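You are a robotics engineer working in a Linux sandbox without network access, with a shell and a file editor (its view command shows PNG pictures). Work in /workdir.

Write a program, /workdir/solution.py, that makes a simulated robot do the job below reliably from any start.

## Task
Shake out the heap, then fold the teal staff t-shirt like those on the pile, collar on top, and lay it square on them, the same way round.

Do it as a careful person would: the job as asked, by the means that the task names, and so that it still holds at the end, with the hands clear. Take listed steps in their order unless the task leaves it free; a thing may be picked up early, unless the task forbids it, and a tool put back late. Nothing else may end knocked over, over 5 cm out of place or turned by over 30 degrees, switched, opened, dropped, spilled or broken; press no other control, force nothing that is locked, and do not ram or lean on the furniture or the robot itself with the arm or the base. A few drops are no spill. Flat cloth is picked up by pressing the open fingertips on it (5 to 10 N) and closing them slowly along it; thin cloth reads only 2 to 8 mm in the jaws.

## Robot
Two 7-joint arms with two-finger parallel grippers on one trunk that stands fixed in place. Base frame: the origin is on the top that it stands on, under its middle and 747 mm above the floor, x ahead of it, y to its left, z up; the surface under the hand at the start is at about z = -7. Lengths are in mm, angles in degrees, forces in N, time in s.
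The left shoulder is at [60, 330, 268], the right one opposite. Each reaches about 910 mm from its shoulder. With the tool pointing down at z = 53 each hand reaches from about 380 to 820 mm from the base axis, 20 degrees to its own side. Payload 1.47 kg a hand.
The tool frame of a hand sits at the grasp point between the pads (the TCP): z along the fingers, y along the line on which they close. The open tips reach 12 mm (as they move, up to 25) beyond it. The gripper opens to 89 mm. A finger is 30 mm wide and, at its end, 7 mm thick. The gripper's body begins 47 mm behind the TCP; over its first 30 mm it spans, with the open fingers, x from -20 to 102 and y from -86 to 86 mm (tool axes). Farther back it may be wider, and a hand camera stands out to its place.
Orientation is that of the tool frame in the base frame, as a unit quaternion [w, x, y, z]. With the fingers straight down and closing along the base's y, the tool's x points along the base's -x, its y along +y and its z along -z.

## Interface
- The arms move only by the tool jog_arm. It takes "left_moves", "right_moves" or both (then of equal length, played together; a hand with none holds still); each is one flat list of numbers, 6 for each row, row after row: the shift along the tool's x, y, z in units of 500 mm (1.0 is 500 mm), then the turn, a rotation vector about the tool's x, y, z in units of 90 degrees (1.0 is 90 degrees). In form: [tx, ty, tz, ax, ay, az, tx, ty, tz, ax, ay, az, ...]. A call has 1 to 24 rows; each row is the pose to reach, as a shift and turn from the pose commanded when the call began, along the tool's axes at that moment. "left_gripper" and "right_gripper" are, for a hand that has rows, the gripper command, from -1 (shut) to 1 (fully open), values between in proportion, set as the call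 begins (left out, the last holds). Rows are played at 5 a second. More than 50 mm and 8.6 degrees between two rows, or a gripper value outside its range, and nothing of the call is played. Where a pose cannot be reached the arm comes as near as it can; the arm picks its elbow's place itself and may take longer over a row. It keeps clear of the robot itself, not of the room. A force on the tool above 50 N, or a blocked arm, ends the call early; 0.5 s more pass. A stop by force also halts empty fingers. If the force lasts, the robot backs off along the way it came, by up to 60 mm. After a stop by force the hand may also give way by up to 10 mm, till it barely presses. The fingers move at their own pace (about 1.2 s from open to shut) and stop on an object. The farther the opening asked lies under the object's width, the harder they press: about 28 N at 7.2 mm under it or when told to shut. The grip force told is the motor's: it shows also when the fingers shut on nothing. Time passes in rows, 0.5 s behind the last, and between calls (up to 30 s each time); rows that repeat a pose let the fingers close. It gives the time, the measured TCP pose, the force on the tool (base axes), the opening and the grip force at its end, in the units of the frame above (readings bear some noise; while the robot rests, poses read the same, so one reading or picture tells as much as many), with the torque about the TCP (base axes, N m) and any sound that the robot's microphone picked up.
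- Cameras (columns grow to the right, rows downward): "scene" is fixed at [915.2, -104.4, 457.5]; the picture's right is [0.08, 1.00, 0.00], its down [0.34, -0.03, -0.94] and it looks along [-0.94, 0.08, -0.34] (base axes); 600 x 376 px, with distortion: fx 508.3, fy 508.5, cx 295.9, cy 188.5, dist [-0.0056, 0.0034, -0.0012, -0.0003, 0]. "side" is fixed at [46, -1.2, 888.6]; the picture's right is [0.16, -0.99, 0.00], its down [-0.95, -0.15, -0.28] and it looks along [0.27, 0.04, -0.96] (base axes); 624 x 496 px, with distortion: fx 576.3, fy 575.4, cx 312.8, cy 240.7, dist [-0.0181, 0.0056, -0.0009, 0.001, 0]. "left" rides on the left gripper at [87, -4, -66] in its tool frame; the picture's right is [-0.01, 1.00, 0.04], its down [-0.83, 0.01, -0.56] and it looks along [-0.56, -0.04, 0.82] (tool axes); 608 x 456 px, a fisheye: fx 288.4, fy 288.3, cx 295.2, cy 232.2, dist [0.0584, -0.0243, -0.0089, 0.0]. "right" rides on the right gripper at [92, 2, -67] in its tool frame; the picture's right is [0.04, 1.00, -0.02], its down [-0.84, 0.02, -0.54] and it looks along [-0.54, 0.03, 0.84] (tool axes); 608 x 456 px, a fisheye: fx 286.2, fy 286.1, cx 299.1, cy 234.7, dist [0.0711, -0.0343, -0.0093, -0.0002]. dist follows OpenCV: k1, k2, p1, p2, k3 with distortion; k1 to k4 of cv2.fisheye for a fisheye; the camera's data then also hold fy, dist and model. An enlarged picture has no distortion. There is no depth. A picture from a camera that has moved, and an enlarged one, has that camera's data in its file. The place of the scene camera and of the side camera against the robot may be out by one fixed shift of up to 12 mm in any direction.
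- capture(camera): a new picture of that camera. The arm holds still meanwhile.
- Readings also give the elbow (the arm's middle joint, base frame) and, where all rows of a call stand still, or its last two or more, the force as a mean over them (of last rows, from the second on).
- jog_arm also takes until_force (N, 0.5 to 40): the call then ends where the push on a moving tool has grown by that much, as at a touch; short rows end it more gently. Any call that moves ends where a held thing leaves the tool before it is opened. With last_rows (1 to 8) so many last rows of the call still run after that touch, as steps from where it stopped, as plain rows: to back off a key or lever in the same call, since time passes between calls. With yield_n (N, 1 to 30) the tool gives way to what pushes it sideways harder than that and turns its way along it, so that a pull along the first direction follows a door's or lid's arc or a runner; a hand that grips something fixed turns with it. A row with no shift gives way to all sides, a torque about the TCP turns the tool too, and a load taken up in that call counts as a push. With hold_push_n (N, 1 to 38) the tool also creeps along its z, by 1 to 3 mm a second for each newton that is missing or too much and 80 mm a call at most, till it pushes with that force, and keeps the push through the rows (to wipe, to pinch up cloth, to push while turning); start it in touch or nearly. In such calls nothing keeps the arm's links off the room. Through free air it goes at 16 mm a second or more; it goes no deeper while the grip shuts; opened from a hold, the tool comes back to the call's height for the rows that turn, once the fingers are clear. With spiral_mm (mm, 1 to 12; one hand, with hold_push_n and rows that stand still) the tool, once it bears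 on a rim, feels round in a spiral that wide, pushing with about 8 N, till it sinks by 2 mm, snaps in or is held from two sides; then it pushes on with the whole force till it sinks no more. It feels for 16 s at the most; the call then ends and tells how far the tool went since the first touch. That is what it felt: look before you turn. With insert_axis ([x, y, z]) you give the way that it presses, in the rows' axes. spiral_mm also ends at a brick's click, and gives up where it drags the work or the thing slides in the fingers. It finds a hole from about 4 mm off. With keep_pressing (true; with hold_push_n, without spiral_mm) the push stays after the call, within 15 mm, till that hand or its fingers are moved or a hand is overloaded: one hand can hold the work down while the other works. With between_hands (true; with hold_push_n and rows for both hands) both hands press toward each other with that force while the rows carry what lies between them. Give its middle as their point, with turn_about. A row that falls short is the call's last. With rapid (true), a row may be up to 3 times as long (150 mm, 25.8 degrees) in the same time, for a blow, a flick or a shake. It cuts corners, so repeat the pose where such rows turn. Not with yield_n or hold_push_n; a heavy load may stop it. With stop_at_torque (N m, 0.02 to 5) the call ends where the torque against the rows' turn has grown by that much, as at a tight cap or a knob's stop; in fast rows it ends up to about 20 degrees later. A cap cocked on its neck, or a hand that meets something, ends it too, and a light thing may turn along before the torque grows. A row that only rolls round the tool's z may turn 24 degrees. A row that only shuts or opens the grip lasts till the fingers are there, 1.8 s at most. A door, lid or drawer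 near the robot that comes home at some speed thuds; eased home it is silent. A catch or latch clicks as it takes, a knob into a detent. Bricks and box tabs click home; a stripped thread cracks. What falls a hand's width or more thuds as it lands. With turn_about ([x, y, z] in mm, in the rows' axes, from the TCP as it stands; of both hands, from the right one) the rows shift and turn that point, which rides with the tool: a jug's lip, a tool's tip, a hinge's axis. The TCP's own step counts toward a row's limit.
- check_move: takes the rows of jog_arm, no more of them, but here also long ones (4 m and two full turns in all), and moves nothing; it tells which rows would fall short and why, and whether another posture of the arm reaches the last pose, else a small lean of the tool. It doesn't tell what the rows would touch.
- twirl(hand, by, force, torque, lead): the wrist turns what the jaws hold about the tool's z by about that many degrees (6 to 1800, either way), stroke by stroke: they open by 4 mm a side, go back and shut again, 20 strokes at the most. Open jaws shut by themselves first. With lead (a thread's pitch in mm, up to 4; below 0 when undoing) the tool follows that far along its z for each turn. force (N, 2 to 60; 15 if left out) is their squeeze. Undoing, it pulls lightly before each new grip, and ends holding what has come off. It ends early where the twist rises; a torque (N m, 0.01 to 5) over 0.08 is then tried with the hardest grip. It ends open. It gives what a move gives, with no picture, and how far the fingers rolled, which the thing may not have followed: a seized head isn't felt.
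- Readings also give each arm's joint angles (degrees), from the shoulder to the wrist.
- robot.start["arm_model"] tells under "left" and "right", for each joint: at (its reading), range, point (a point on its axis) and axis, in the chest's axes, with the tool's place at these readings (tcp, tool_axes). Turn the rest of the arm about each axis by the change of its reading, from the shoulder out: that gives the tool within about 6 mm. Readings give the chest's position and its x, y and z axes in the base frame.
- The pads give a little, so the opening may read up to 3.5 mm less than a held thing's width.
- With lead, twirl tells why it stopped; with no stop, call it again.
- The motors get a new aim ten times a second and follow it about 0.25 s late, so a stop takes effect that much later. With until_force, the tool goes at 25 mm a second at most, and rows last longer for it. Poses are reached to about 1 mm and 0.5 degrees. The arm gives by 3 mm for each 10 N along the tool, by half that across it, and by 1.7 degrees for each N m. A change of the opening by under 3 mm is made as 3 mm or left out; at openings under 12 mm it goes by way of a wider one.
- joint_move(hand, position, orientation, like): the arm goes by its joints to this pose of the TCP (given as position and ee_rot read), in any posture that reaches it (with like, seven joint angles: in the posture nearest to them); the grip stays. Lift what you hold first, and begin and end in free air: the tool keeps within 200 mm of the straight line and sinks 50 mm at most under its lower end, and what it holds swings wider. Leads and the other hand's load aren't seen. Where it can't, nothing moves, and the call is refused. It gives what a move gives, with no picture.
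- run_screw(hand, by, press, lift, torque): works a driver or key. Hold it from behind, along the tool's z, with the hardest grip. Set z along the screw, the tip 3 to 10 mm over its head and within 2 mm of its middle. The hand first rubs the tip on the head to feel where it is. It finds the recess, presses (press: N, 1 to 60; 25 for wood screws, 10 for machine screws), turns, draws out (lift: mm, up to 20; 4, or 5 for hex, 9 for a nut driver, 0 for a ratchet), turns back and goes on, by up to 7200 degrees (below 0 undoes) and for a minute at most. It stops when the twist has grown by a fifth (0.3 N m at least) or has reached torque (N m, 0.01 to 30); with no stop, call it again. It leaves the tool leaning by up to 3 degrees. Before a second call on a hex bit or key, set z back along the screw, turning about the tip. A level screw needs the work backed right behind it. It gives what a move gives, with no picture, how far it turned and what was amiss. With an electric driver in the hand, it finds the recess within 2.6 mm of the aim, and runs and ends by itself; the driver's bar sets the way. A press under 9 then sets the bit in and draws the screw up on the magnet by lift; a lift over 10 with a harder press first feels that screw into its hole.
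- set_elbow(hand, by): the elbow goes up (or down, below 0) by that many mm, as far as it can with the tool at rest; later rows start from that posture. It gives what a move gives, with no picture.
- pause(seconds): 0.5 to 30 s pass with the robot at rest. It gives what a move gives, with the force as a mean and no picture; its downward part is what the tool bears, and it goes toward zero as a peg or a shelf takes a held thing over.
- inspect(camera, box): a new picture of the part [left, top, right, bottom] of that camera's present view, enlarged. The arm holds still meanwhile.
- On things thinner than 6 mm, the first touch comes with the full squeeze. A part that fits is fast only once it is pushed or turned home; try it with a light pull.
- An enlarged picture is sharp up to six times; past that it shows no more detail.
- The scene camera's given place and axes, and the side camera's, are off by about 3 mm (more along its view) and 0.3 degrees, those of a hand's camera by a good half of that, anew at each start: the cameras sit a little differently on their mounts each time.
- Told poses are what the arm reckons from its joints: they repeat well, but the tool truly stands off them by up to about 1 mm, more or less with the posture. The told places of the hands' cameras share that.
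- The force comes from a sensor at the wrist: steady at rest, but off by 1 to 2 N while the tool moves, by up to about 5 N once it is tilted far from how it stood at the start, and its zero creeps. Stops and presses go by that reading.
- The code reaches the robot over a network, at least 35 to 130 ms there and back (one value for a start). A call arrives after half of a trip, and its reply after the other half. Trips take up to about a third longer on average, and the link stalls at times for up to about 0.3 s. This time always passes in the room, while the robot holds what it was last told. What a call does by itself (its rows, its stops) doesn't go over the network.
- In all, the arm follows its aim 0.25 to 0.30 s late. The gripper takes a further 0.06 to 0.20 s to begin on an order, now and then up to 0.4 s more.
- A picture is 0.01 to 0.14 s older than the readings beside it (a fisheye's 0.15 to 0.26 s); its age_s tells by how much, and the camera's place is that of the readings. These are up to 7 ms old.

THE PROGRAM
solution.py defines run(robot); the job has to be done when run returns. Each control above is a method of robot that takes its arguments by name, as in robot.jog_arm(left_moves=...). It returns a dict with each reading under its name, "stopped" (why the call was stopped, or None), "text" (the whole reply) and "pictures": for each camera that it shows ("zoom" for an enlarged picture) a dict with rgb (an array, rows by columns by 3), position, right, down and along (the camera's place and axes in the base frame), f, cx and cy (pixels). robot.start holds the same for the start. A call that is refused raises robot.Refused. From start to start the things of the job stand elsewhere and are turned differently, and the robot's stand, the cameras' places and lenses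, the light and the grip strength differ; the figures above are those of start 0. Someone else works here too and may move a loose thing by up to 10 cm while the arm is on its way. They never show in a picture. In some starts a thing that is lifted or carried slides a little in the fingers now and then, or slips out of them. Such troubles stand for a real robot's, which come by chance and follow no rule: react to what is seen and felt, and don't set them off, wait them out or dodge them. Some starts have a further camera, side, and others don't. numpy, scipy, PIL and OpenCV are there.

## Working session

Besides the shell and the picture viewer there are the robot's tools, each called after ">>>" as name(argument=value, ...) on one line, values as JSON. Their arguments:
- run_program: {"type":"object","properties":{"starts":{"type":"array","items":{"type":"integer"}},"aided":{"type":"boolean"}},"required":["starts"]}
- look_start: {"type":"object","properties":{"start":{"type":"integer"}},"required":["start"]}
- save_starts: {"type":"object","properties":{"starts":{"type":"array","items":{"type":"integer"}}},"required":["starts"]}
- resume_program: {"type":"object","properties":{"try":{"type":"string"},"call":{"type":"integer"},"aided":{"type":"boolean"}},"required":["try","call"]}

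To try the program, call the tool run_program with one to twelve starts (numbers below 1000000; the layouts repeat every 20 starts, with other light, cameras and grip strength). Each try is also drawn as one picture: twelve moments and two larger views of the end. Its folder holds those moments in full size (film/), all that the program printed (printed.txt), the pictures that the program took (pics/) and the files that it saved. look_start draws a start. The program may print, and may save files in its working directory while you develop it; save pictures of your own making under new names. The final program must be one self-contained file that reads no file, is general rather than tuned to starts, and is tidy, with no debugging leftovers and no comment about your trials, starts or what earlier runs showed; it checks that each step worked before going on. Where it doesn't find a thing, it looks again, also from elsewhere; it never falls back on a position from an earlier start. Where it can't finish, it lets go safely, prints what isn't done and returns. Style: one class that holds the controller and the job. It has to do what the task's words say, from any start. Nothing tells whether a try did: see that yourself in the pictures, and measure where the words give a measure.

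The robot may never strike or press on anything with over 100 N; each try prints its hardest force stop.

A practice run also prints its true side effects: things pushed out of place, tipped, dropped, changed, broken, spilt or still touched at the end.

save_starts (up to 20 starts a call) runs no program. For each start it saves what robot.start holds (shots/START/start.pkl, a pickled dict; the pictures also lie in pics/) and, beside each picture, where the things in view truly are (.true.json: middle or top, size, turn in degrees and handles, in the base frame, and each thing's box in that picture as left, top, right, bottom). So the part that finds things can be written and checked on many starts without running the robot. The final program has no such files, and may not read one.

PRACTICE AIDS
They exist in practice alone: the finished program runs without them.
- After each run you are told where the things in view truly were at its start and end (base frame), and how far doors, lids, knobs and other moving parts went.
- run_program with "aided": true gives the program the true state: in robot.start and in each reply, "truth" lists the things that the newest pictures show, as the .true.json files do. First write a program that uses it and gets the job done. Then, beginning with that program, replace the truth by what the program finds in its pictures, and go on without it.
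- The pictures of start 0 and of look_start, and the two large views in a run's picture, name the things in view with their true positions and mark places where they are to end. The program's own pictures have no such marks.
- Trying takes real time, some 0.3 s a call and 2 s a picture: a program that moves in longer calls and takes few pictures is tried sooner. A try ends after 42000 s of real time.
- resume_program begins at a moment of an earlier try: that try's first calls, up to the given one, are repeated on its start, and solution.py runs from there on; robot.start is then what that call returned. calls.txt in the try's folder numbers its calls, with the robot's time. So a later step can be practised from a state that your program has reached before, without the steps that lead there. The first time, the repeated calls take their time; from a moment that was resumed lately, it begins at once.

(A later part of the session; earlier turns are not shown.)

```bash
cd /workdir && cat dev/job1.py
```

```text
    # ------------------------------------------------------------------ survey

    def lookout(self, hand):
        """The pose from which the left hand overlooks the free bench, and the right the pile."""
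        if self.pile is None:
            return np.array([480.0, 270.0 * OUTWARD[hand], 490.0]), self.aim(0, 14)
        y = (self.side + self.inner) / 2 if hand == "left" else self.pile["middle"][1]
        return np.array([450.0, y, 490.0]), self.aim(0, 6)

    def search(self, hand, find):
        """What a function finds in a hand's picture, taken from here or else from nearby."""
        place, turn = self.pose[hand]
        for shift in ([0, -70, 30], [-40, 50, 50]):
            try:
                return find(self.capture(hand))
            except Trouble:
                self.move({hand: (place + shift, turn)})
        return find(self.capture(hand))

    def survey(self):
        """Find the bench's edges and height, and the pile."""
        for hand in HANDS:
            self.swing_to(hand, *self.lookout(hand))
        picture, (angle, self.front, self.side) = self.search("left", lambda seen: (seen, self.bench_edges(seen)))
        self.set_frame(self.bench @ Rotation.from_euler("z", angle, degrees=True).as_matrix(), self.level[2])
        spots = [[self.front - 70, y] for y in min(self.side - 150, 330) + np.array([0, -60, 60, -120, -180])]
        bare = self.at(ndimage.distance_transform_edt(1 - self.teal(self.plan_view(picture))) * CELL, spots)
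        spot = spots[np.argmax(np.minimum(bare, 60))]
        self.move({"left": (spot + [60], self.aim(0))}, grip={"left": 20})
        if not self.move({"left": (spot + [-6], None)}, step=3, until_force=3):
            raise Trouble("the bench top wasn't felt")
        self.set_frame(self.bench, self.reading["left_position"][2] - TIP)
        _, self.front, self.side = self.bench_edges(picture)
        self.set_pile(self.search("right", self.find_pile))
        self.move({hand: self.lookout(hand) for hand in HANDS}, grip={"left": OPEN})

    def find_pile(self, picture, height=45.0):
        """The oblong of the folded shirts, if its top is at this height."""
        cloth = self.teal(self.plan_view(picture, height))
        for radius in (8, 50, 100):
            for mask in self.blobs(cv2.morphologyEx(cloth, cv2.MORPH_OPEN, self.disc(radius)), 60000):
                pile = self.rectangle(mask)
                if pile["fill"] > 0.83 and pile["length"] < 1.45 * pile["width"]:
                    return dict(pile, height=height)
        raise Trouble("the pile doesn't show")

    def set_pile(self, pile):
        self.pile = pile
        self.inner = self.corners(pile, 20)[:, 1].max()

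    def track_pile(self, picture):
        """Follow the pile by its right and its far edge, in case it has been moved."""
        pile = self.pile
        mask = self.teal(self.plan_view(picture, pile["height"]))
        middle, angle = pile["middle"], pile["angle"]
        for _ in range(3):
            side, outward = self.straight_edge(mask, middle - 25 * self.axes(angle)[1], angle - 90,
                                               np.arange(-110.0, 111, 10))
            angle = outward + 90
            axes = self.axes(angle)
            far = np.median((self.rim(mask, side + np.arange(25.0, 75, 5)[:, None] * axes[1], angle) - side) @ axes[0])
            middle = side + np.array([far - pile["length"] / 2, pile["width"] / 2]) @ axes
        if 12 < np.linalg.norm(middle - pile["middle"]) < 130:
            self.set_pile(dict(pile, middle=middle, angle=angle))

    def beyond_pile(self, points):
        """How far places lie outside the pile's edges."""
        offsets = (points - self.pile["middle"]) @ self.axes(self.pile["angle"]).T
        return (np.abs(offsets) - [self.pile["length"] / 2, self.pile["width"] / 2]).max(axis=-1)

    def find_shirt(self, picture, height=5.0, near=None):
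        """The patch that the shirt covers beside the pile: the largest, or that nearest a place."""
        mask = self.teal(self.plan_view(picture, height))
        eye = self.to_bench(picture["position"])
        foot = self.corners(self.pile, 14)
        top = eye[:2] + (foot - eye[:2]) * (eye[2] - height) / (eye[2] - self.pile["height"])
        cells = ((np.vstack([foot, top]) - MAP_ORIGIN) / CELL)[:, ::-1].round().astype(np.int32)
        cv2.fillConvexPoly(mask, cv2.convexHull(cells), 0)
        found = self.blobs(mask, 2000)
        if not found:
            raise Trouble("the shirt doesn't show")
        if near is None:
            return found[0]
        return min(found, key=lambda patch: np.linalg.norm(self.cells(patch) - near, axis=1).min())

    # ---------------------------------------------------------------- handling

    def approach(self, spots, above=130.0):
        """Goals that bring the open fingertips down on the cloth at (place, heading)."""
        return {hand: [self.easy(hand, np.r_[place, TIP + above], heading),
                       (np.r_[place, TIP + 45], self.aim(heading)), (np.r_[place, TIP + 4], self.aim(heading))]
                for hand, (place, heading) in spots.items()}

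    def pinch(self, spots, width=56.0, above=130.0):
        """Pinch the cloth on the bench at (place, heading); tell whether all these hands hold it."""
        self.move(self.approach(spots, above), step=80, grip=dict.fromkeys(spots, width))
        return self.shut(spots)

    def shut(self, hands):
        """Press the open fingertips on the cloth and shut them; tell whether all hold cloth."""
        self.play({hand: [self.pose[hand]] * 2 for hand in hands}, dict.fromkeys(hands, 0), hold_push_n=6)
        self.facing.update({hand: OUTWARD[hand] for hand in hands})
        return all(map(self.holds, hands))

    def let_go(self, views):
        """Open these hands and take them up to their poses."""
        self.play({hand: [self.pose[hand]] * 2 for hand in views}, dict.fromkeys(views, 45))
        self.move({hand: [self.shifted(hand, [0, 0, 70]), view] for hand, view in views.items()},
                  step=80, grip=dict.fromkeys(views, OPEN))
        self.untwist(views)

    def shifted(self, hand, shift):
        """The hand's pose moved by so much, with the lean that the new place needs."""
        place, turn = self.pose[hand]
        now, then = self.tilt(hand, [place, place + shift])
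        return place + shift, then @ now.T @ turn

    def pair(self, middle, z, span, angle=0.0, turn=90.0):
        """Poses of both hands that hold the shirt between them."""
        across = self.direction(angle + 90) * span / 2
        return {hand: self.easy(hand, np.r_[middle + out * across, z], angle + turn * self.facing[hand])
                for hand, out in OUTWARD.items()}

    def carry(self, *stops, **options):
        """Take the shirt through these poses of both hands."""
        self.move({hand: [stop[hand] for stop in stops] for hand in HANDS}, **options)
        if not all(map(self.holds, HANDS)):
            raise Trouble("the shirt slipped out of a hand")

    def span(self):
        return np.linalg.norm(self.pose["left"][0] - self.pose["right"][0])

    def heading_for(self, hand, place, heading):
        """This side for the camera, or the opposite one if the wrist can't turn so far."""
        reach = self.bearing(place - self.shoulder(hand)[:2])
        return heading if abs(self.wrap(heading - reach)) < 158 else heading + 180

    def sharpness(self, mask, points):
        """The share of bare bench round places on the shirt's outline."""
        return 1 - self.at(cv2.blur(mask.astype(np.float32), (41, 41)), points)

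    def tip_spot(self, hand, mask, tip, inset):
        """A place just inside a tip of the outline, and the heading out of the cloth."""
        cells = self.cells(mask)
        outward = self.unit(tip - cells[np.linalg.norm(cells - tip, axis=1) < 60].mean(axis=0))
        place = tip - outward * inset
        return place, self.heading_for(hand, place, self.bearing(outward))

    def take_tip(self, hand, merit, near=None, height=8.0, above=130.0):
        """Pinch the place on the shirt's outline that has the most merit and is in reach."""
        view = self.pose[hand]
        for inset in (24, 32, 40):
            mask = self.search(hand, lambda picture: self.find_shirt(picture, height, near))
            points = self.outline(mask)
            radius = np.linalg.norm(points - self.shoulder(hand)[:2], axis=1)
            usable = ((radius > 240) & (radius < 735) & (points[:, 0] > 150) & (points[:, 0] < self.front - 8)
                      & (points[:, 1] > self.pile["middle"][1]) & (points[:, 1] < self.side - 8))
            merits = np.where(usable, merit(mask, points), -np.inf)
            while merits.max() > -np.inf:
                tip = points[np.argmax(merits)]
                spots = {hand: self.tip_spot(hand, mask, tip, inset)}
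                if self.beyond_pile(spots[hand][0]) > 48 and self.feasible(self.approach(spots, above)):
                    break
                merits[np.linalg.norm(points - tip, axis=1) < 25] = -np.inf
            else:
                raise Trouble(f"no tip of the shirt is in the {hand} hand's reach")
            if self.pinch(spots, above=above):
                return
            self.let_go({hand: view})
        raise Trouble(f"the {hand} hand got no hold of the shirt")

    def feasible(self, goals):
        try:
            self.rehearse(self.route(goals, 80, 16), give=True)
        except Trouble:
            return False
        return True

    # ------------------------------------------------------------- shaking out

    def pick_up(self):
        """Get two tips of the shirt that lie far apart into the hands."""
        if not any(map(self.holds, HANDS)) and not (self.draped and self.take_from_pile()):
            self.take_tip("left", lambda mask, points: self.sharpness(mask, points) - 0.2 * (points[:, 0] < 180),
                          height=25, above=170)
        self.draped = False
        hand = "left" if self.holds("left") else "right"
        self.hand_over(hand)
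        self.grip({hand: OPEN})
        self.hand_over(OTHER[hand])

    def take_from_pile(self):
        """Pinch the shirt where it lies on the pile; tell whether it was there."""
        pile = self.pile
        for offset in ([60, 0], [60, 80], [60, -80]):
            spot, turn = pile["middle"] + offset @ self.axes(pile["angle"]), self.aim(pile["angle"])
            self.move({"right": (np.r_[spot, pile["height"] + TIP + 50], turn)}, grip={"right": 56})
            self.move({"right": (np.r_[spot, pile["height"] + TIP - 15], turn)}, step=4, until_force=3)
            if self.shut(["right"]):
                return True
            self.let_go({"right": self.lookout("right")})
        return False

    def hand_over(self, hand):
        """Shake the shirt in one hand, lay its lowest tip out, and take that with the other."""
        other, out = OTHER[hand], OUTWARD[hand]
        if hand == "left":
            spot, start = np.array([420.0, self.inner + 170]), np.array([420.0, self.inner + 110])
            watch = np.array([470.0, spot[1] - 330, 260]), self.aim(-90, 55, 90)
        else:
            spot = start = np.array([400.0, min(self.inner + 270, 190)])
            watch = np.array([560.0, min(spot[1] + 250, self.side - 150), 200]), self.aim(55, 28, -125)
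        offset = spot - self.shoulder(hand)[:2]
        top = np.r_[spot, min(920, 340 + np.sqrt(635 ** 2 - (np.linalg.norm(offset) - WRIST) ** 2))]
        rise = np.r_[(self.pose[hand][0][:2] + spot) / 2, max(380, self.pose[hand][0][2])]
        self.move({hand: [self.easy(hand, rise), (top, self.aim(self.bearing(offset), 90, self.bearing(offset)))],
                   other: [(np.r_[watch[0][:2], 420], self.aim(0)), watch]}, step=70)
        self.flick(hand)
        while (length := self.hanging_length(hand)) is None:
            if self.pose[hand][0][2] < 350 or not self.holds(hand):
                raise Trouble("no cloth hangs from the hand")
            self.move({hand: self.easy(hand, self.pose[hand][0] - [0, 0, 140])}, step=80)
        first = np.r_[start, min(self.pose[hand][0][2], length + 30)]
        last = np.r_[start + [20, out * 320], max(length - 230, 120)]
        view = np.r_[450, min(start[1] - out * 90, self.side - 110), 380], self.aim(0, 6)
        self.move({hand: [self.easy(hand, first), self.easy(hand, last)], other: [(None, None), view]})
        self.take_tip(other, lambda mask, points: -out * points[:, 1], near=start + [0, out * 120])

    def flick(self, hand):
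        """Flap the level hand down and up from the wrist."""
        place, turn = self.pose[hand]
        lever = [WRIST_OFFSET, 0, WRIST]
        dips = Rotation.from_euler("y", -24 * np.c_[[1, 2, 1, 0] * 2 + [1, 0] * 2], degrees=True).as_matrix()
        self.play(self.rehearse({hand: [(place + (t - turn) @ lever, t) for t in turn @ dips]}), rapid=True)

    def hanging_length(self, hand):
        """How far the shirt hangs down from a hand, as the other one sees it."""
        picture = self.capture(OTHER[hand])
        top, eye = self.pose[hand][0], self.to_bench(picture["position"])
        ahead, across = self.axes(self.bearing(top - eye))
        heights, offsets = np.meshgrid(np.arange(0, top[2], CELL), np.arange(-200, 200, CELL), indexing="ij")
        mask = self.teal(self.sample(picture, np.dstack([top[:2] + offsets[..., None] * across, heights])))
        rays = [np.r_[corner, z] - eye for corner in self.corners(self.pile, 15) for z in (0, self.pile["height"] + 5)]
        rays = [ray * ((top - eye)[:2] @ ahead) / (ray[:2] @ ahead) for ray in rays if ray[:2] @ ahead > 20]
        if len(rays) > 2:
            pile = np.array([[ray[:2] @ across + 200, eye[2] + ray[2]] for ray in rays]) / CELL
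            cv2.fillConvexPoly(mask, cv2.convexHull(pile.round().astype(np.int32)), 0)
        found = self.blobs(mask, 1200)
        return top[2] - np.nonzero(found[0])[0].min() * CELL if found else None

    def lane(self, span):
        """The y along which hands so far apart carry the shirt over the free bench."""
        return min((self.side + self.inner) / 2, self.side - 86 - span / 2)

    def shake_out(self, z, most):
        """Lift the shirt in both hands, pull it just taut and shake it; tell the hands' distance."""
        middle = [self.front - 100, self.lane(most)]
        least = min(max(self.span() - 15, 300), most - 20)
        low = {hand: self.shifted(hand, [0, 0, max(0, 120 - self.pose[hand][0][2])]) for hand in HANDS}
        self.carry(low, self.pair([460, middle[1]], 400, min(least, 420)), self.pair(middle, z, least), step=70)
        self.carry(self.pair(middle, z, most), step=5, until_force=2.5)
        span = self.span() - 8
        self.untwist()
        self.play(self.rehearse({hand: [(place + [50 * dip, -4 * OUTWARD[hand], -100 * dip], turn)
                                        for dip in [1, 0] * 3 + [0]]
                                 for hand, (place, turn) in self.pose.items()}), rapid=True)
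        return span

    def lay_out(self, span):
        """Lay the hanging shirt down toward the robot; by the sleeves, draw it over the bench's edge."""
        y = self.lane(span)
        if SLEEVE_SPANS[0] < span < SLEEVE_SPANS[1]:
            way = [(self.front + 50, 600), (self.front + 50, 440), (235, 840 - 0.75 * self.front)]
        else:
            high = 500 if span > SLEEVE_SPANS[0] else 660
            way = [(self.front - 40, high), (235, high - 350)]
        self.carry(*[self.pair([x, y], z, span - 6) for x, z in way])

    def find_hem(self, mask):
        """The left and the right corner of the hem, if the shirt's far end is square and as wide as that."""
        cells = self.cells(mask)
        strips = {}
        for angle in range(-24, 25, 2):
            turned = cells @ self.axes(angle).T
            strips[angle] = turned[np.abs(np.percentile(turned[:, 0], 99) - 50 - turned[:, 0]) < 50]
        angle = max(strips, key=lambda angle: len(strips[angle]))
        far, (right, left) = strips[angle][:, 0].max(), np.percentile(strips[angle][:, 1], [0.5, 99.5])
        corners = np.array([[far, left], [far, right]]) @ self.axes(angle)
        fill = len(strips[angle]) * CELL ** 2 / (100 * (left - right))
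        if fill < 0.925 or not 405 < left - right < 500 or corners[:, 0].min() < 350:
            return None
        points = self.outline(mask)
        return np.array([points[np.linalg.norm(points - corner, axis=1).argmin()] for corner in corners])

    def take_hem(self, corners):
        angle = self.bearing(corners[0] - corners[1]) - 90
        spots = {}
        for (hand, out), corner in zip(OUTWARD.items(), corners):
            place = np.minimum(corner - np.array([20, 22 * out]) @ self.axes(angle), [self.front - 24, np.inf])
            reach = self.bearing(place - self.shoulder(hand)[:2])
            spots[hand] = place, np.clip(angle + 90 * out, reach - 155, reach + 155)
        if not self.pinch(spots):
            raise Trouble("a corner of the hem wasn't caught")

    def lay_collar(self, span):
        """Lay the shirt's lower end at the far edge; if it is the collar, tell where, and if its front is up."""
        x, y = self.front - 15, self.lane(span)
        for _ in range(3):
            self.carry(self.pair([x, y], 680, span), self.pair([x - 190, y], 480, span, turn=60))
            picture = self.capture("right")
            mask = self.find_shirt(picture, 4, [x - 100, y])
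            cells = self.cells(mask)
            cells = cells[np.abs(cells[:, 1] - y) < 330]
            top = np.percentile(cells[:, 0], 99.9) if len(cells) else 0
            if top < x - 120:
                return None
            end = cells[cells[:, 0] > top - 60]
            middle = end[:, 1].mean()
            starts = np.c_[np.full(9, top - 50), middle + np.linspace(-40, 40, 9)]
            neck = np.array([np.median(self.rim(mask, starts, 0)[:, 0]), middle])
            if neck[0] > self.front - 6:
                x -= 35
            elif neck[0] < self.front - 50:
                x += self.front - 28 - neck[0]
            elif 130 < len(end) * CELL ** 2 / 60 < 340 and abs(middle - y) < 90:
                close = self.enlarge("right", picture, np.r_[neck - [55, 0], 4], 115)
                return neck, self.neckline(close, np.r_[neck, 4], 0, 45)[0] > SEAM
            else:
                return None
        return None

    def swap_hands(self):
        """Put both held corners down, one behind the other, and take each with the other hand."""
        y = min(self.side - 235, self.inner + 390)
        line = np.clip(self.inner + 70, -90, 70)
        ends = {"left": np.array([self.front - 55, line + 30]), "right": np.array([205.0, line])}
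        self.carry(self.pair([410, y], 690, 290), self.pair([410, y], 270, 290),
                   {"left": self.easy("left", np.r_[ends["left"], 40], 0),
                    "right": self.easy("right", np.r_[ends["right"], 40], -90)}, step=60)
        self.let_go({hand: self.lookout(hand) for hand in HANDS})
        mask = self.search("left", self.find_shirt)
        points = self.outline(mask)
        spots = {}
        for hand in HANDS:
            near = points[np.linalg.norm(points - ends[OTHER[hand]], axis=1) < 70]
            if not len(near):
                raise Trouble("a corner of the hem doesn't show where it was put down")
            spots[hand] = self.tip_spot(hand, mask, near[np.argmax(self.sharpness(mask, near))], 24)[0], 15 * OUTWARD[hand]
        if not self.pinch(spots, above=150):
            raise Trouble("a corner of the hem wasn't caught")
        self.facing["left"] *= -1

    def spread(self):
        """Work the shirt round until the hands hold its hem and it lies back up; tell where its collar is."""
        hand, by_hem = "right", False
        for turn in range(10):
            span = self.shake_out(710 if turn else 620, HEM_SPANS[1] + 10 if by_hem else SLEEVE_SPANS[1] + 12)
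            if by_hem or HEM_SPANS[0] < span < HEM_SPANS[1]:
                if collar := self.lay_collar(span):
                    neck, by_hem = collar
                    if not by_hem:
                        return neck
                    self.swap_hands()
                    continue
                self.carry(self.pair([235, self.lane(span)], 330, span))
            else:
                self.lay_out(span)
            self.carry(self.pair([250, self.lane(span)], 110, span - 40))
            self.let_go({hand: self.lookout(hand) if hand == "left" else self.easy(hand, [440, 50, 450], 0)})
            near = [400, self.lane(span)]
            hem = self.find_hem(self.search(hand, lambda picture: self.find_shirt(picture, near=near)))
            if by_hem := hem is not None:
                self.let_go({OTHER[hand]: self.shifted(OTHER[hand], [120, 0, 90])})
                self.take_hem(hem)
            else:
                self.take_tip(hand, lambda mask, points: points[:, 0], near)
                hand = OTHER[hand]
        raise Trouble("the shirt didn't come open")
```

```bash
cd /workdir && cat dev/job2.py
```

```text
    # ----------------------------------------------------------------- folding

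    def halve(self, neck):
        """Lay the upper half out, carry the hem over to just short of the collar, and let it go."""
        span = self.span()
        way = [(300, 350), (250, 290), (150, 190), (64, 55)]
        self.carry(*[self.pair(neck - [back, 0], z, span) for back, z in way], step=44)
        self.let_go({hand: self.lookout(hand) for hand in HANDS})

    def take_crease(self, neck):
        """Pinch both ends of the halved shirt's crease; tell the shirt's length and width."""
        mask = self.search("left", lambda picture: self.find_shirt(picture, 14))
        crease, angle = self.straight_edge(mask, neck - [200, 0], 180, np.arange(-170.0, 171, 10))
        axes = self.axes(angle - 180)
        starts = crease + np.arange(20.0, 45, 5)[:, None] * axes[0]
        left, right = (np.median((self.rim(mask, starts, angle - 90 * out) - crease) @ axes[1]) for out in (1, -1))
        length = (neck - crease) @ axes[0]
        if abs(length + 5 - self.pile["length"]) > 25 or left - right < 1.4 * self.pile["width"]:
            raise Trouble("the shirt didn't halve to the pile's length")
        if not self.pinch({"left": (crease + np.array([20, left - 32]) @ axes, angle + 90),
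                           "right": (crease + np.array([20, right + 32]) @ axes, angle - 90)}):
            raise Trouble("the crease wasn't caught")
        self.facing = {hand: -out for hand, out in OUTWARD.items()}
        return length, left - right

    def turn_over(self, length):
        """Lift the halved shirt and lay it front up beside the pile, collar nearest; tell where its crease is."""
        span, axes = self.span() - 4, self.axes(SLANT)
        held = (self.pose["left"][0] + self.pose["right"][0])[:2] / 2
        x, shoulder = min(self.front - 45, 555), self.shoulder("right")
        end = np.array([x, min(shoulder[1] + np.sqrt(700 ** 2 - (x - shoulder[0]) ** 2), self.inner + 290)])
        end += np.array([10, -self.pile["width"] / 2]) @ axes
        start = end - axes[0] * (length + 15)
        last = {hand: (place + [0, 0, self.pile["height"] * (hand == "right")],
                       self.aim(SLANT + 90 * self.facing[hand], 20, SLANT + 180))
                for hand, (place, _) in self.pair(end, 50, span, SLANT).items()}
        self.carry(self.pair(held + [50, 0], 150, span), self.pair(held + [170, 0], length + 110, span),
                   self.pair(start, length + 100, span, SLANT), step=44)
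        self.untwist()
        self.carry(self.pair(start, length + 50, span, SLANT), self.pair(end - axes[0] * 80, 140, span, SLANT),
                   last, step=36)
        self.let_go({"left": self.easy("left", [430, end[1] + 140, 490], 0), "right": self.lookout("right")})
        return end + axes[0] * 20

    def take_side(self, crease, width):
        """Pinch the halved shirt along its left fold; tell where, along it, and how much cloth is right of it."""
        picture = self.capture("left")
        mask = self.find_shirt(picture, 14)
        crease, angle = self.straight_edge(mask, crease - self.direction(SLANT) * 120, SLANT, np.arange(60.0, 181, 10))
        axes = self.axes(angle)
        starts = crease + axes[1] * 120 - np.arange(20.0, 45, 5)[:, None] * axes[0]
        crease = crease + axes[1] * (np.median((self.rim(mask, starts, angle + 90) - crease) @ axes[1]) - width / 2)
        starts = crease - axes[0] * 200 + np.linspace(-40, 40, 9)[:, None] * axes[1]
        length = np.median((crease - self.rim(self.find_shirt(picture), starts, angle + 180)) @ axes[0])
        neck = self.front_collar("left", picture, np.r_[crease - axes[0] * length, 6], angle + 180)
        askew = (neck - crease) @ axes[1]
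        if abs(length + 5 - self.pile["length"]) > 25 or abs(askew) > 55:
            raise Trouble("the halved shirt didn't stay square")
        line = self.pile["width"] / 2 - 3
        grips = {"left": 72 - length / 2, "right": length / 2 - 32}
        if not self.pinch({hand: (neck + np.array([length / 2 + along, line]) @ axes, angle)
                           for hand, along in grips.items()}, 60):
            raise Trouble("the side fold wasn't caught")
        grips["right"] -= 3
        return grips, HALF_BODY + line + askew / 2

    def draping(self, grips, across, height, lean=0):
        """Poses that put the fingertips above the pile: so far along, across and above its top."""
        pile = self.pile
        poses = {}
        for hand, along in grips.items():
            tip = np.r_[pile["middle"] + np.array([along, across]) @ self.axes(pile["angle"]), pile["height"] + height]
            if hand == "left":
                offset = tip - self.shoulder(hand)
                far = np.linalg.norm(offset + [0, 0, 110])
                full = 75 + np.degrees(np.arctan2(offset[2], np.hypot(*offset[:2])))
                turn = self.aim(pile["angle"], np.interp(far, [450, 700, 880], [min(full - 25, 45), min(full - 18, 45), full]),
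                                np.interp(far, [700, 880], [pile["angle"] - 90, self.bearing(offset)]))
            elif lean:
                turn = self.aim(pile["angle"], lean, pile["angle"] - 90)
            else:
                turn = self.easy(hand, tip + [0, 0, TIP], pile["angle"])[1]
            poses[hand] = tip - TIP * turn[:, 2], turn
        return poses

    def drape(self, grips, cloth):
        """Lay the shirt on the pile to the right and back, so that both of its sides fold under."""
        hang, half = cloth - TIP, self.pile["width"] / 2
        flap = cloth - 2 * half - 21
        peel = {hand: self.shifted(hand, np.r_[30 * self.direction(SLANT - 90), 130]) for hand in HANDS}
        self.carry(peel, self.draping(grips, 230, 380), self.draping(grips, flap - half + 150, hang + 150), step=44)
        self.draped = True
        self.untwist()
        self.track_pile(self.capture("right"))
        turn = -half - 5
        while np.linalg.norm(self.draping(grips, turn, hang - flap)["left"][0] - self.shoulder("left")) > STRETCH:
            turn += 3
        self.carry(self.draping(grips, max(flap - half, turn), hang), self.draping(grips, turn, hang - flap + 15),
                   self.draping(grips, max(30 - half, turn), hang - flap - 7), self.draping(grips, half - 90, 100, 25),
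                   self.draping(grips, half - 18, 22, 45), step=26)
        self.play({hand: [self.pose[hand]] * 2 for hand in HANDS}, dict.fromkeys(HANDS, 28))
        back = {hand: (place - axes[:, 2] * 70, axes) for hand, (place, axes) in self.pose.items()}
        self.move({"left": [back["left"], (back["left"][0] + [0, 100, 160], None)],
                   "right": [back["right"], self.lookout("right")]})
        self.swing_to("left", *self.lookout("left"))
        self.grip(dict.fromkeys(HANDS, OPEN))

    def check_fold(self):
        """See that the shirt lies within the pile's edges, with its collar on top and in the middle."""
        pile, picture = self.pile, self.capture("right")
        axes, top = self.axes(pile["angle"]), pile["height"] + 12
        mask = cv2.morphologyEx(self.teal(self.plan_view(picture, top)), cv2.MORPH_OPEN, self.disc(14))
        for patch in self.blobs(mask):
            if self.beyond_pile(self.outline(patch)).max() > 24:
                raise Trouble("the shirt sticks out beyond the pile")
        starts = pile["middle"] + np.linspace(-40, 40, 9)[:, None] * axes[1]
        neck = np.median(self.rim(mask, starts, pile["angle"] + 180), axis=0)
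        neck = self.front_collar("right", picture, np.r_[neck, top], pile["angle"] + 180)
        if abs((neck - pile["middle"]) @ axes[1]) > 28:
            raise Trouble("the collar isn't in the middle")

    # ----------------------------------------------------------------- the job

    def regroup(self):
        """Bring both hands to their lookouts from wherever they are; one may keep hold of the shirt."""
        keeper = next(filter(self.holds, HANDS), None)
        self.grip({hand: 60 for hand in HANDS if hand != keeper})
        waiting = list(HANDS)
        for hand in HANDS * 2:
            way = {hand: [self.shifted(hand, [0, 0, 80 * (self.pose[hand][0][2] < 300)]), self.lookout(hand)]}
            if hand in waiting and self.feasible(way):
                self.move(way, step=80)
                waiting.remove(hand)
        for hand in waiting:
            place, turn = self.pose[hand]
            self.play({hand: [(place + [0, 0, rise], turn) for rise in (35, 70, 105)]})
            self.swing_to(hand, *self.lookout(hand))
        self.untwist()
        self.grip({hand: OPEN for hand in HANDS if hand != keeper})

    def put_down(self):
        """Leave the shirt on the free bench, with the hands clear of it."""
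        self.regroup()
        for hand in filter(self.holds, HANDS):
            spot = [420, self.inner + 200]
            self.move({hand: [self.easy(hand, spot + [z]) for z in (300, 90)]})
            self.let_go({hand: self.lookout(hand)})

    def attempt(self):
        if self.pile is None:
            self.survey()
        else:
            self.regroup()
        self.pick_up()
        neck = self.spread()
        self.halve(neck)
        length, width = self.take_crease(neck)
        self.drape(*self.take_side(self.turn_over(length), width))
        self.check_fold()

    def run(self):
        for _ in range(ATTEMPTS):
            try:
                self.attempt()
                print("The shirt lies folded on the pile.")
                return
            except (Trouble, self.robot.Refused) as trouble:
                print(f"Setback: {trouble}.")
            if self.reading["time"] > PATIENCE:
                break
        try:
            self.put_down()
        except (Trouble, self.robot.Refused):
            self.robot.jog_arm(left_moves=[0.0] * 6, right_moves=[0.0] * 6, left_gripper=1.0, right_gripper=1.0)
        print("Not done: the shirt doesn't lie neatly folded on the pile.")


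def run(robot):
    ShirtFolder(robot).run()
```

```bash
cd /workdir/dev && for f in b.sh m.sh hooks.py mock.py e7.py e8.py why.py off.py starts.py sm.py lays.py fin.py hemtest.py; do echo "=== $f"; cat $f; done
```

```text
=== b.sh
cd /workdir; cat dev/core.py dev/job1.py dev/job2.py dev/hooks.py dev/$1.py dev/starts.py > solution.py
=== m.sh
cd /workdir; export OMP_NUM_THREADS=1 OPENBLAS_NUM_THREADS=1; sed 's#/tmp/mock#/tmp/mock2#g' dev/mock.py > /tmp/mock2.py
python dev/mock.py $(seq 0 9) > /tmp/m1 & python /tmp/mock2.py $(seq 10 19) > /tmp/m2; wait; cat /tmp/m1 /tmp/m2
=== hooks.py


import time, pickle, traceback
LOG = open('log.txt', 'w', buffering=1)
def log(*a): LOG.write(' '.join(map(str, a)) + '\n')
np.set_printoptions(precision=0, suppress=True, linewidth=200)
class Counted:
    def __init__(s, r): s.r = r; s.n = 0; s.start = r.start; s.Refused = r.Refused; s.truth = r.start.get('truth')
    def __getattr__(s, k):
        f = getattr(s.r, k)
        def g(**kw):
            s.n += 1; rep = f(**kw)
            if rep.get('truth'): s.truth = rep['truth']
            if rep.get('stopped') and 'asked' not in rep['stopped']: log('  STOP', rep['stopped'])
            return rep
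        return g
class Dev(ShirtFolder):
    def __init__(s, robot):
        s.t0 = time.time(); s.np = 0; super().__init__(Counted(robot))
    def say(s, m=''):
        l = s.reading
        log(f'[#{s.robot.n} {time.time()-s.t0:.0f}s t={l["time"]:.0f}]', m, *[f"{h[0].upper()}{s.measured(h)[0].round().astype(int).tolist()} F{s.force(h).round(1).tolist()} o{l[h+'_opening']}".replace(', ', ',') for h in HANDS])
    def capture(s, c):
        p = super().capture(c); s.keep(p, c); return p
    def state(s): return {k: v for k, v in s.__dict__.items() if k not in ('robot', 'reading', 't0', 'np')}
    def keep(s, p, c):
        q = dict(p); q['rgb'] = cv2.imencode('.jpg', p['rgb'], [cv2.IMWRITE_JPEG_QUALITY, 97, cv2.IMWRITE_JPEG_SAMPLING_FACTOR, cv2.IMWRITE_JPEG_SAMPLING_FACTOR_444])[1]
        pickle.dump(dict(pic=q, state=s.state(), K=s.kp(False)), open(f'p{s.robot.n:03d}_{c}.pkl', 'wb'))
    def kp(s, show=True):
        t = s.robot.truth
        for T in (t['things'] if isinstance(t, dict) else t or []):
            if 'staff' in T['name']:
                K = s.to_bench(T['own_corners'] + [T['neck']])
                if show: log('   HHSSN', str(K.round().astype(int).tolist()).replace(', ', ','), T['lies_open'], round(T['top_z'] - s.level[2]))
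                return K
    def enlarge(s, c, pic, place, r):
        p = super().enlarge(c, pic, place, r); s.keep(p, 'zoom'); return p
    def shots(s, m):
        s.capture('scene'); s.capture('right'); s.capture('left'); s.kp(); s.say(m); log('   q', s.joints('left'), s.joints('right'))
=== mock.py
"""kinematic dry run with a flat synthetic picture: python dev/mock.py [starts]"""
import sys,os,pickle,json,glob,runpy,numpy as np,cv2
sys.path.insert(0,'/workdir/dev')
import kin
from scipy.spatial.transform import Rotation as Rot
TAB={0:(2.4,610,384),1:(-4,612,560),2:(3,600,600),3:(-5,608,465),4:(-2,602,570),5:(0,600,595),6:(-3,590,565),7:(-2.4,606,586),8:(4,562,605),9:(1.6,602,392),10:(-3,600,535),11:(-2,600,600),12:(3,595,590),13:(-2,580,625),14:(-4,615,560),15:(2,595,595),16:(0,595,590),17:(-3,595,585),18:(0,590,575),19:(0,610,455)}
class Refused(Exception): pass
class Mock:
    Refused=Refused; mock=True
    def __init__(s,n):
        s.n=n; s.start=pickle.load(open(f'/workdir/shots/{n}/start.pkl','rb')); s.t=0
        s.q={h:np.array(s.start[h+'_joint angles']) for h in('left','right')}; s.o={'left':89,'right':89}
        s.c={h:kin.fk(h,s.q[h])[:2] for h in s.q}; s.c={h:(p,Rot.from_matrix(R).as_matrix()) for h,(p,R) in s.c.items()}
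        th=[t for f in glob.glob(f'/workdir/shots/{n}/pics/*.true.json') for t in json.load(open(f))['things']]
        s.sh=[t for t in th if 'staff' in t['name']][0]; s.pile=max([t for t in th if 'folded' in t['name']],key=lambda t:t['top_z']); s.z=s.pile['top_z']-47
        s.start['truth']=[s.sh]; s.gap=(999,0); s.j3=0; s.k=0
    def rep(s,st=None):
        r=dict(time=s.t,stopped=st,text='',truth=[s.sh])
        for h in s.q:
            p,R=s.c[h]; x,y,z,w=Rot.from_matrix(R).as_quat()
            r.update({h+'_position':list(p),h+'_ee_rot':[w,x,y,z],h+'_joint angles':list(s.q[h]),h+'_wrist_force':[0,0,0],h+'_opening':s.o[h]})
        return r
    def balls(s,h):
        p,R,P,_=kin.fk(h,s.q[h])
        c=np.vstack([np.linspace(P[0]-[0,0,230],P[0],4),np.linspace(P[0],P[2],4),np.linspace(P[3],P[4],5),p+np.array([[0,0,-247],[0,0,-180],[0,0,-110],[95,0,-80],[0,55,-65],[0,-55,-65],[0,0,0]])@R.T])
        return c,np.array([60]*4+[75]*4+[65]*5+[50,45,60,35,30,30,20])
    def check(s):
        (a,ra),(b,rb)=s.balls('left'),s.balls('right')
        D=np.linalg.norm(a[:,None]-b,axis=2)-ra[:,None]-rb; g=D.min(); ij=tuple(map(int,np.unravel_index(D.argmin(),D.shape)))
        for c,r in((a,ra),(b,rb)):
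            g=min(g,(np.linalg.norm(c[-8:,None]-c[:6],axis=2)-r[-8:,None]-r[:6]).min(),(np.hypot(c[:,0],c[:,1])-r-20).min())
        s.gap=min(s.gap,(round(g),s.k,ij if g==D.min() else ())); s.j3=max(s.j3,*[abs(q[2]) for q in s.q.values()])
    def jog_arm(s,**k):
        s.k+=1; st=None; rows={h:np.reshape(k[h+'_moves'],(-1,6)) for h in s.q if h+'_moves' in k}; c0=dict(s.c); m=3 if k.get('rapid') else 1
        n={len(v) for v in rows.values()}; assert len(n)==1 and max(n)<=24
        for h in rows:
            if h+'_gripper' in k: assert abs(k[h+'_gripper'])<=1; s.o[h]=max(3,round((k[h+'_gripper']+1)*44.5))
        for i in range(max(n)):
            for h,v in rows.items():
                p=c0[h][0]+c0[h][1]@v[i,:3]*500; R=c0[h][1]@Rot.from_rotvec(v[i,3:]*np.pi/2).as_matrix()
                assert np.linalg.norm(p-s.c[h][0])<=50*m and Rot.from_matrix(R@s.c[h][1].T).magnitude()<=np.radians(8.6*m),'row too long'
                if 'until_force' in k and p[2]<s.z+24: p[2]=s.z+24; st='asked'
                s.c[h]=(p,R); s.q[h],e=kin.ik(h,p,R,s.q[h],30)
            s.check(); s.t+=.2
            if st: break
        s.t+=.6
        if os.environ.get('Q'): print(s.k,s.gap,*[(s.c[h][0].round().astype(int).tolist(),s.q[h].round().astype(int).tolist()) for h in s.q])
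        return s.rep(st)
    def joint_move(s,hand,position,orientation,like):
        s.k+=1; w,x,y,z=orientation; s.c[hand]=(np.array(position),Rot.from_quat([x,y,z,w]).as_matrix()); s.q[hand],e=kin.ik(hand,*s.c[hand],like); assert e<2,('joint_move',position); s.t+=2.5; return s.rep()
    def pause(s,seconds): s.k+=1; s.t+=seconds+.5; return s.rep()
    def inspect(s,camera,box): r=s.capture(camera); r['pictures']['zoom']=r['pictures'][camera]; return r
    def capture(s,camera):
        s.k+=1; p=dict(s.start['pictures'][camera])
        if camera in s.c:
            t,R=s.c[camera]; p.update(position=t+R@[88,0,-66],right=R@[0,1,0],down=R@[-.83,0,-.558],along=R@[-.558,0,.83],dist=np.zeros(4))
            v,u=np.indices((456,608)); u=(u-p['cx'])/p['f']; v=(v-p['cy'])/p['fy']; a=np.hypot(u,v)+1e-9
            d=(u*np.sin(a)/a)[...,None]*p['right']+(v*np.sin(a)/a)[...,None]*p['down']+np.cos(a)[...,None]*p['along']
            def hit(z): return (p['position']+d*((z-p['position'][2])/np.minimum(d[...,2:],-1e-3)))[...,:2]
            im=np.zeros((456,608,3),np.uint8)+np.uint8([90,80,70]); P=hit(s.z); an,f,l=TAB[s.n]; c,si=np.cos(np.radians(an)),np.sin(np.radians(an))
            im[(P@[c,si]<f)&(P@[-si,c]<l)]=170; im[np.linalg.norm(P-s.sh['centre'][:2],axis=2)<110]=(10,100,90)
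            cs=cv2.minAreaRect(np.float32(s.pile['corners'])[:,:2].copy()); an=np.radians((cs[2]+45)%90-45); P=hit(s.z+45)-s.pile['centre'][:2]
            im[(abs(P@[np.cos(an),np.sin(an)])<175)&(abs(P@[-np.sin(an),np.cos(an)])<140)]=(10,100,90); p['rgb']=im
        r=s.rep(); r['pictures']={camera:p}; return r
if __name__=='__main__':
    os.makedirs('/tmp/mock',exist_ok=True); os.chdir('/tmp/mock')
    for n in map(int,sys.argv[1:] or range(20)):
        m=Mock(n); runpy.run_path('/workdir/solution.py')['run'](m); print(n,'t',round(m.t),'gap',m.gap,'j3',round(m.j3),'|',open('log.txt').read().strip().split('\n')[-1].split(' L[')[0][:130])
=== e7.py
    # ---- mock stand-ins
    def take_tip(s, hand, merit, near=None, mask=None, height=8., above=130.):
        if not s.mock or near is None: return super().take_tip(hand, merit, near, mask, height, above)
        p, h = (np.array([480., 200]), 0) if mask is not None else (np.array(near) + [0, OUTWARD[hand] * 60], 90 * OUTWARD[hand])
        s.pinch({hand: (p, s.heading_for(hand, p, h))})
    def hanging_length(s, h): return 750. if s.mock else super().hanging_length(h)
    def shake_out(s, z, most):
        if s.reading['time'] > LIMIT: raise TimeoutError
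        r = super().shake_out(z, most); s.nl += 1
        return [682, 620, 445, 445][s.nl - 1] if s.mock else r
    def find_hem(s, mask):
        if s.mock: return np.array([[s.front - 70, s.lane(620) + o * 232] for o in (1, -1)]) if s.nl == 2 else None
        return super().find_hem(mask)
    def find_shirt(s, picture, height=5., near=None):
        if s.mock and s.fake is not None:
            m = np.zeros(MAP_SHAPE, np.uint8); cv2.fillConvexPoly(m, ((s.corners(s.fake) - MAP_ORIGIN) / CELL)[:, ::-1].astype(np.int32), 1); return m
        return super().find_shirt(picture, height, near)
    def swap_hands(s):
        s.fake = dict(middle=np.array([s.front - 210, s.inner + 200]), angle=0, length=310, width=290); s.say('SWAP'); super().swap_hands(); s.kp()
    def turn_over(s, neck):
        s.fake = dict(middle=neck - [164, 0], angle=0, length=328, width=464); c, a = super().turn_over(neck)
        s.fake = dict(middle=c - 164 * s.direction(a), angle=a, length=328, width=464); return c, a
    def judge_collar(s, neck, angle, misfit, turned=False):
        if s.mock: return (s.fake['middle'] - 164 * s.direction(s.fake['angle']) if turned else np.array([s.front - 30, s.lane(445)])), s.nl == 3
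        K = s.kp(); err = neck - K[4, :2]
        held = all(min(np.linalg.norm(K[:2] - s.pose[h][0], axis=1)) < 90 for h in HANDS) and K[4, 2] < 30
        s.say(f'COLLAR err {err.round()} a {angle:.0f} fit {misfit:.1f} held {held} front {K[0,1] > K[1,1]}')
        if not held and not turned: return None, False
        return neck if np.linalg.norm(err) < 22 else K[4, :2], K[0, 1] > K[1, 1]
    def views(s, m):
        s.shots(m); c = np.r_[s.pile['middle'], 60]
        s.enlarge('right', s.capture('right'), c, 260)
        s.move({'right': (np.r_[c[0] + 120, c[1] - 230, 190], s.aim(-55, 20, 125))}, step=80, grip={'right': OPEN}); s.capture('right')
        s.move({'right': s.lookout('right')}, step=80)
    def pat(s):
        P = s.pile; ax = s.axes(P['angle']); top = P['height']
        for u, v in [(140, -115), (140, 0), (140, 115), (30, 115), (30, -115)]:
            p = P['middle'] + np.array([u, v]) @ ax; t = s.aim(P['angle'] + 90)
            s.move({'right': [(np.r_[p, top + TIP + z], t) for z in (60, 12)]}, step=80, grip={'right': 25}); s.say('pat')
            s.move({'right': (np.r_[p, top + TIP + 60], t)})
    def job(s):
        s.mock = type(s.robot.r).__name__ == 'Mock'; s.nl = 0; s.fake = None
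        s.survey(); log(s.front, s.side, round(s.inner), s.level, {k: np.round(v, 1).tolist() for k, v in s.pile.items()})
        k = s.robot.r.n if s.mock else int(np.argmin(np.linalg.norm(np.array(STARTS) - s.robot.start['left_position'], axis=1)))
        s.V = dict(end=32, width=[56, 68][k % 2], force=[6, 9][k // 2 % 2], over=[45, 5, 80][k % 3]); log('variant', k, s.V)
        for attempt in range(3):
            try:
                if not any(map(s.holds, HANDS)): s.take_heap()
                if s.holds('left'): s.hand_over('left'); s.kp(); s.grip({'left': OPEN})
                s.hand_over('right'); s.kp()
                neck = s.spread(); break
            except Trouble as e:
                s.say(f'TROUBLE {e}')
                if s.mock or s.reading['time'] > 120: raise
                if all(map(s.holds, HANDS)): s.let_go({'right': s.lookout('right')})
                else: s.let_go({h: s.lookout(h) for h in HANDS if not s.holds(h)})
        s.halve(neck); s.fold_onto_pile(*s.turn_over(neck)); s.views('END'); s.pat(); s.move({'right': s.lookout('right')}, step=80, grip={'right': OPEN}); s.views('PATTED')
LIMIT = 235
def run(robot):
    s = Dev(robot)
    try: s.job()
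    except Exception as e: log([(f.name, f.lineno) for f in traceback.extract_tb(e.__traceback__)]); s.say(repr(e))
=== e8.py
    def job(s):
        s.survey(); P = s.pile; ax = s.axes(P['angle']); neck = P['middle'] - ax[0] * 163
        for hand, v in (('right', -170), ('left', 260)):
            p = neck + np.array([200, v]) @ ax
            s.move({hand: s.easy(hand, np.r_[p, 520], 60 * OUTWARD[hand])}, step=80, grip={hand: 0})
            pic = s.capture(hand); s.enlarge(hand, pic, np.r_[neck + ax[0] * 40, 45], 115); s.enlarge(hand, pic, np.r_[neck + ax[0] * 285, 45], 115); s.say(hand)
def run(robot):
    s = Dev(robot)
    try: s.job()
    except Exception as e: log([(f.name, f.lineno) for f in traceback.extract_tb(e.__traceback__)]); s.say(repr(e))
=== why.py
"""why the guard refused in the mock: python dev/why.py start"""
import sys,os,numpy as np,traceback
sys.path.insert(0,'/workdir/dev'); import mock
os.chdir('/tmp/mock'); G={}; exec(open('/workdir/solution.py').read(),G)
N=[f'lo{i+1}' for i in range(7)]+[f'hi{i+1}' for i in range(7)]+['reach']+[f'room{i}' for i in range(7,20)]+[f'apart{i}' for i in range(5,20)]+['z']
for n in map(int,sys.argv[1:]):
    m=mock.Mock(n); s=G['Dev'](m)
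    try: s.job()
    except Exception as e:
        tb=e.__traceback__
        while tb.tb_next: tb=tb.tb_next
        L=tb.tb_frame.f_locals; print(n,e,'side',s.side,[f.name for f in traceback.extract_tb(e.__traceback__)][2:])
        if 'margins' in L: print('   ',{N[i]:round(v) for i,v in enumerate(L['margins']) if v<12},'lean',L['leans'],'\n    q',L['angles'],'row',len(L['tried'][L['hand']]),'of',len(L['paths'][L['hand']]),'q0',s.joints(L['hand']))
=== off.py
"""offline use of the class: S=get(); S,p,K=pk(path)"""
import sys,os,pickle,runpy,glob,numpy as np,cv2,json
sys.path.insert(0,'/workdir/dev')
os.makedirs('/tmp/mock',exist_ok=True); _d=os.getcwd(); os.chdir('/tmp/mock'); G={}; exec(compile(open('/workdir/solution.py').read(),'/workdir/solution.py','exec'),G); os.chdir(_d)
np.set_printoptions(precision=1,suppress=True,linewidth=200)
class R: 
    Refused=Exception
    start=pickle.load(open('/workdir/shots/0/start.pkl','rb'))
def get(): return G['ShirtFolder'](R)
def load(path):
    p={k:np.array(v) if isinstance(v,list) else v for k,v in json.load(open(path[:-4]+'.json')).items()}; p['rgb']=cv2.imread(path)[...,::-1].copy(); return p
def pk(path):
    d=pickle.load(open(path,'rb')); S=get(); S.__dict__.update(d['state']); p=d['pic']; p['rgb']=cv2.imdecode(p['rgb'],1); return S,p,d['K']
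def cell(P): return tuple(int(round(v)) for v in ((np.array(P)[:2]-G['MAP_ORIGIN'])/G['CELL'])[::-1])
def bright(im,g=.7): return (255*(im/255.)**g).astype(np.uint8)
def crop(S,im,K=None,title='',y0=None,w=880):
    y1=S.side+40 if y0 is None else y0+w; c1=min(800,cell([0,y1])[0]); o=im[50:345,c1-w//2:c1][::-1,::-1].copy()
    if K is not None:
        for k,n in zip(K,'HhSsN'):
            c=cell(k); cv2.circle(o,(c1-1-c[0],344-c[1]),1,(255,0,0),-1); cv2.putText(o,n,(c1-c[0]+2,344-c[1]),0,.35,(255,255,0))
    cv2.putText(o,title,(2,11),0,.4,(255,255,255)); return o
def sheet(ims,cols,k=1):
    ims=list(ims)
    while len(ims)%cols: ims.append(ims[0]*0)
    o=np.vstack([np.hstack(ims[i:i+cols]) for i in range(0,len(ims),cols)])[...,::-1]
    cv2.imwrite('/workdir/v/a.jpg',cv2.resize(o,None,fx=k,fy=k,interpolation=cv2.INTER_AREA if k<1 else cv2.INTER_CUBIC))
=== starts.py
STARTS = [[452.7, 95.9, 273.3], [389.0, 391.3, 284.5], [335.8, 386.3, 366.5], [329.0, 421.1, 378.0], [359.5, 370.6, 344.4], [385.7, 451.2, 332.6], [340.4, 382.7, 374.0], [393.2, 367.8, 298.8], [353.7, 371.0, 359.6], [387.7, 56.4, 326.3], [325.4, 329.4, 369.8], [408.9, 502.9, 378.3], [358.2, 381.0, 330.2], [391.1, 519.7, 371.8], [370.7, 387.9, 349.6], [286.3, 437.0, 282.7], [399.1, 501.3, 304.2], [423.7, 386.4, 321.5], [384.9, 512.3, 289.9], [367.2, 137.8, 363.9]]
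=== sm.py
"""short logs: python dev/sm.py run [starts]"""
import sys,glob,re
for f in sorted(glob.glob(f'/workdir/runs/{sys.argv[1]}_start*/log.txt'),key=lambda f:int(f.split('start')[1].split('/')[0])):
    n=f.split('start')[1].split('/')[0]
    if sys.argv[2:] and n not in sys.argv[2:]: continue
    L=open(f).read().strip().split('\n'); o=[]
    for l in L[:-1]:
        m=re.match(r'\[#(\d+) \d+s t=(\d+)\] (.*?) L\[.*?o([\d.]+) R.*o([\d.]+)$',l)
        if m and not m[3].startswith(('over','high','shaken','trailed','pressed')):
            w=re.sub(r'array|\s+(?=[-\d])(?<=[\[,] )','',m[3])[:40]; o.append(f'p({m[4]},{m[5]})'.replace('88.8','-') if w=='pinched' else f'#{m[1]} {w}')
    print(n,'|',' '.join(o),'|',L[-1][:190])
=== lays.py
"""plan views of all lays/collar views: python dev/lays.py run scale starts"""
from off import *
import re
rows=[]
for n in sys.argv[3:]:
    d=f'/workdir/runs/{sys.argv[1]}_start{n}'; ims=[]; sp=0
    P={int(os.path.basename(f)[1:4]):f for f in glob.glob(d+'/p*.pkl') if 'zoom' not in f and 'scene' not in f}
    for l in open(d+'/log.txt'):
        m=re.match(r'\[#(\d+) .*?\] (\w+) (\S+)',l)
        if not m: continue
        if m[2]=='stretched': sp=m[3]
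        if m[2] in os.environ.get('W','LAID').split(','):
            k=max(i for i in P if i<=int(m[1])) if m[2]!='SWAP' else min(i for i in P if i>int(m[1])); S,p,K=pk(P[k])
            ims.append(crop(S,bright(S.plan_view(p,5)),K,f'{n} #{k} {m[2]} {sp}'))
    rows.append(ims)
c=int(os.environ.get('C',0))
if c: sheet(sum(rows,[]),c,float(sys.argv[2]))
else:
    c=max(map(len,rows)); z=sum(rows,[])[0]*0; sheet(sum([r+[z]*(c-len(r)) for r in rows],[]),c,float(sys.argv[2]))
=== fin.py
"""finished packages over the pile's outline: python dev/fin.py cols pkl..."""
from off import *
ims=[]
for f in sys.argv[2:]:
    S,p,K=pk(f); P=S.pile; ax=S.axes(P['angle'])
    u,v=np.meshgrid(np.arange(215,-215,-1.),np.arange(190,-190,-1.),indexing='ij'); X=P['middle']+np.dstack([u,v])@ax
    im=S.sample(p,np.dstack([X,u*0+float(os.environ.get('H',58))])); m=S.teal(im); im=bright(im)
    _,p0,_=pk(sorted(glob.glob(os.environ.get('D',os.path.dirname(f))+'/p*_right.pkl'))[0]); m0=S.teal(S.sample(p0,np.dstack([X,u*0+38])))
    cv2.drawContours(im,cv2.findContours(m0,0,1)[0],-1,(255,0,0),1)
    def ext(m): r=np.nonzero(m[:,110:270].mean(1)>.5)[0]; return [215-r[0],215-r[-1]]+[190-np.nonzero(m[k])[0][j] for j in(0,-1) for k in(95,215,335)]
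    n=(K[4,:2]-P['middle'])@ax.T if K is not None else np.zeros(2); cv2.circle(im,(int(190-n[1]),int(215-n[0])),2,(255,255,0),-1)
    print(f[-28:],'L,W',round(P['length']),round(P['width']),'far,near,left(f,m,n),right(f,m,n): pile',np.array(ext(m0)),'diff',np.array(ext(m))-ext(m0),'N',n.round())
    cv2.putText(im,f[-28:-4],(2,12),0,.45,(255,0,0)); ims.append(im)
sheet(ims,int(sys.argv[1]),float(os.environ.get('K',1)))
=== hemtest.py
from off import *
import re
def all_lays(runs):
    for d in sorted(sum([glob.glob(f'/workdir/runs/{r}_start*') for r in runs],[])):
        P={int(os.path.basename(f)[1:4]):f for f in glob.glob(d+'/p*.pkl') if 'zoom' not in f and 'scene' not in f}; sp=0
        for l in open(d+'/log.txt'):
            m=re.match(r'\[#(\d+) .*?\] (\w+) (\S+)',l)
            if m and m[2]=='stretched': sp=m[3]
            if m and m[2]=='LAID':
                k=max(i for i in P if i<=int(m[1])); yield (d.split('/')[-1].replace('_start','/')+f' #{k} {sp}',)+pk(P[k])
if __name__=='__main__':
  R=[]
  for name,S,p,K in all_lays(['011','012']):
    m=S.find_shirt(p,near=[400,S.lane(600)]); c=np.argwhere(m)*2.+G['MAP_ORIGIN']; best=(0,)
    for a in np.arange(-24,25,2.):
        u,v=S.axes(a)@c.T; far=np.percentile(u,99); s=(u>far-100)&(u<far); lo,hi=np.percentile(v[s],[.5,99.5]); best=max(best,(s.sum()*4/100,a,hi-lo,far))
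    ss=abs(K[0,1]-K[1,1])>300 and min(K[:2,0])>max(K[2:4,0])-10
    R.append((round(best[0]),name,ss,'a',best[1],'w',round(best[2]),'far',round(best[3]),'fill',round(best[0]/best[2],2)))
  for r in sorted(R)[::-1][:42]: print(*r)
  print(len(R),sum(r[2] for r in R))
```

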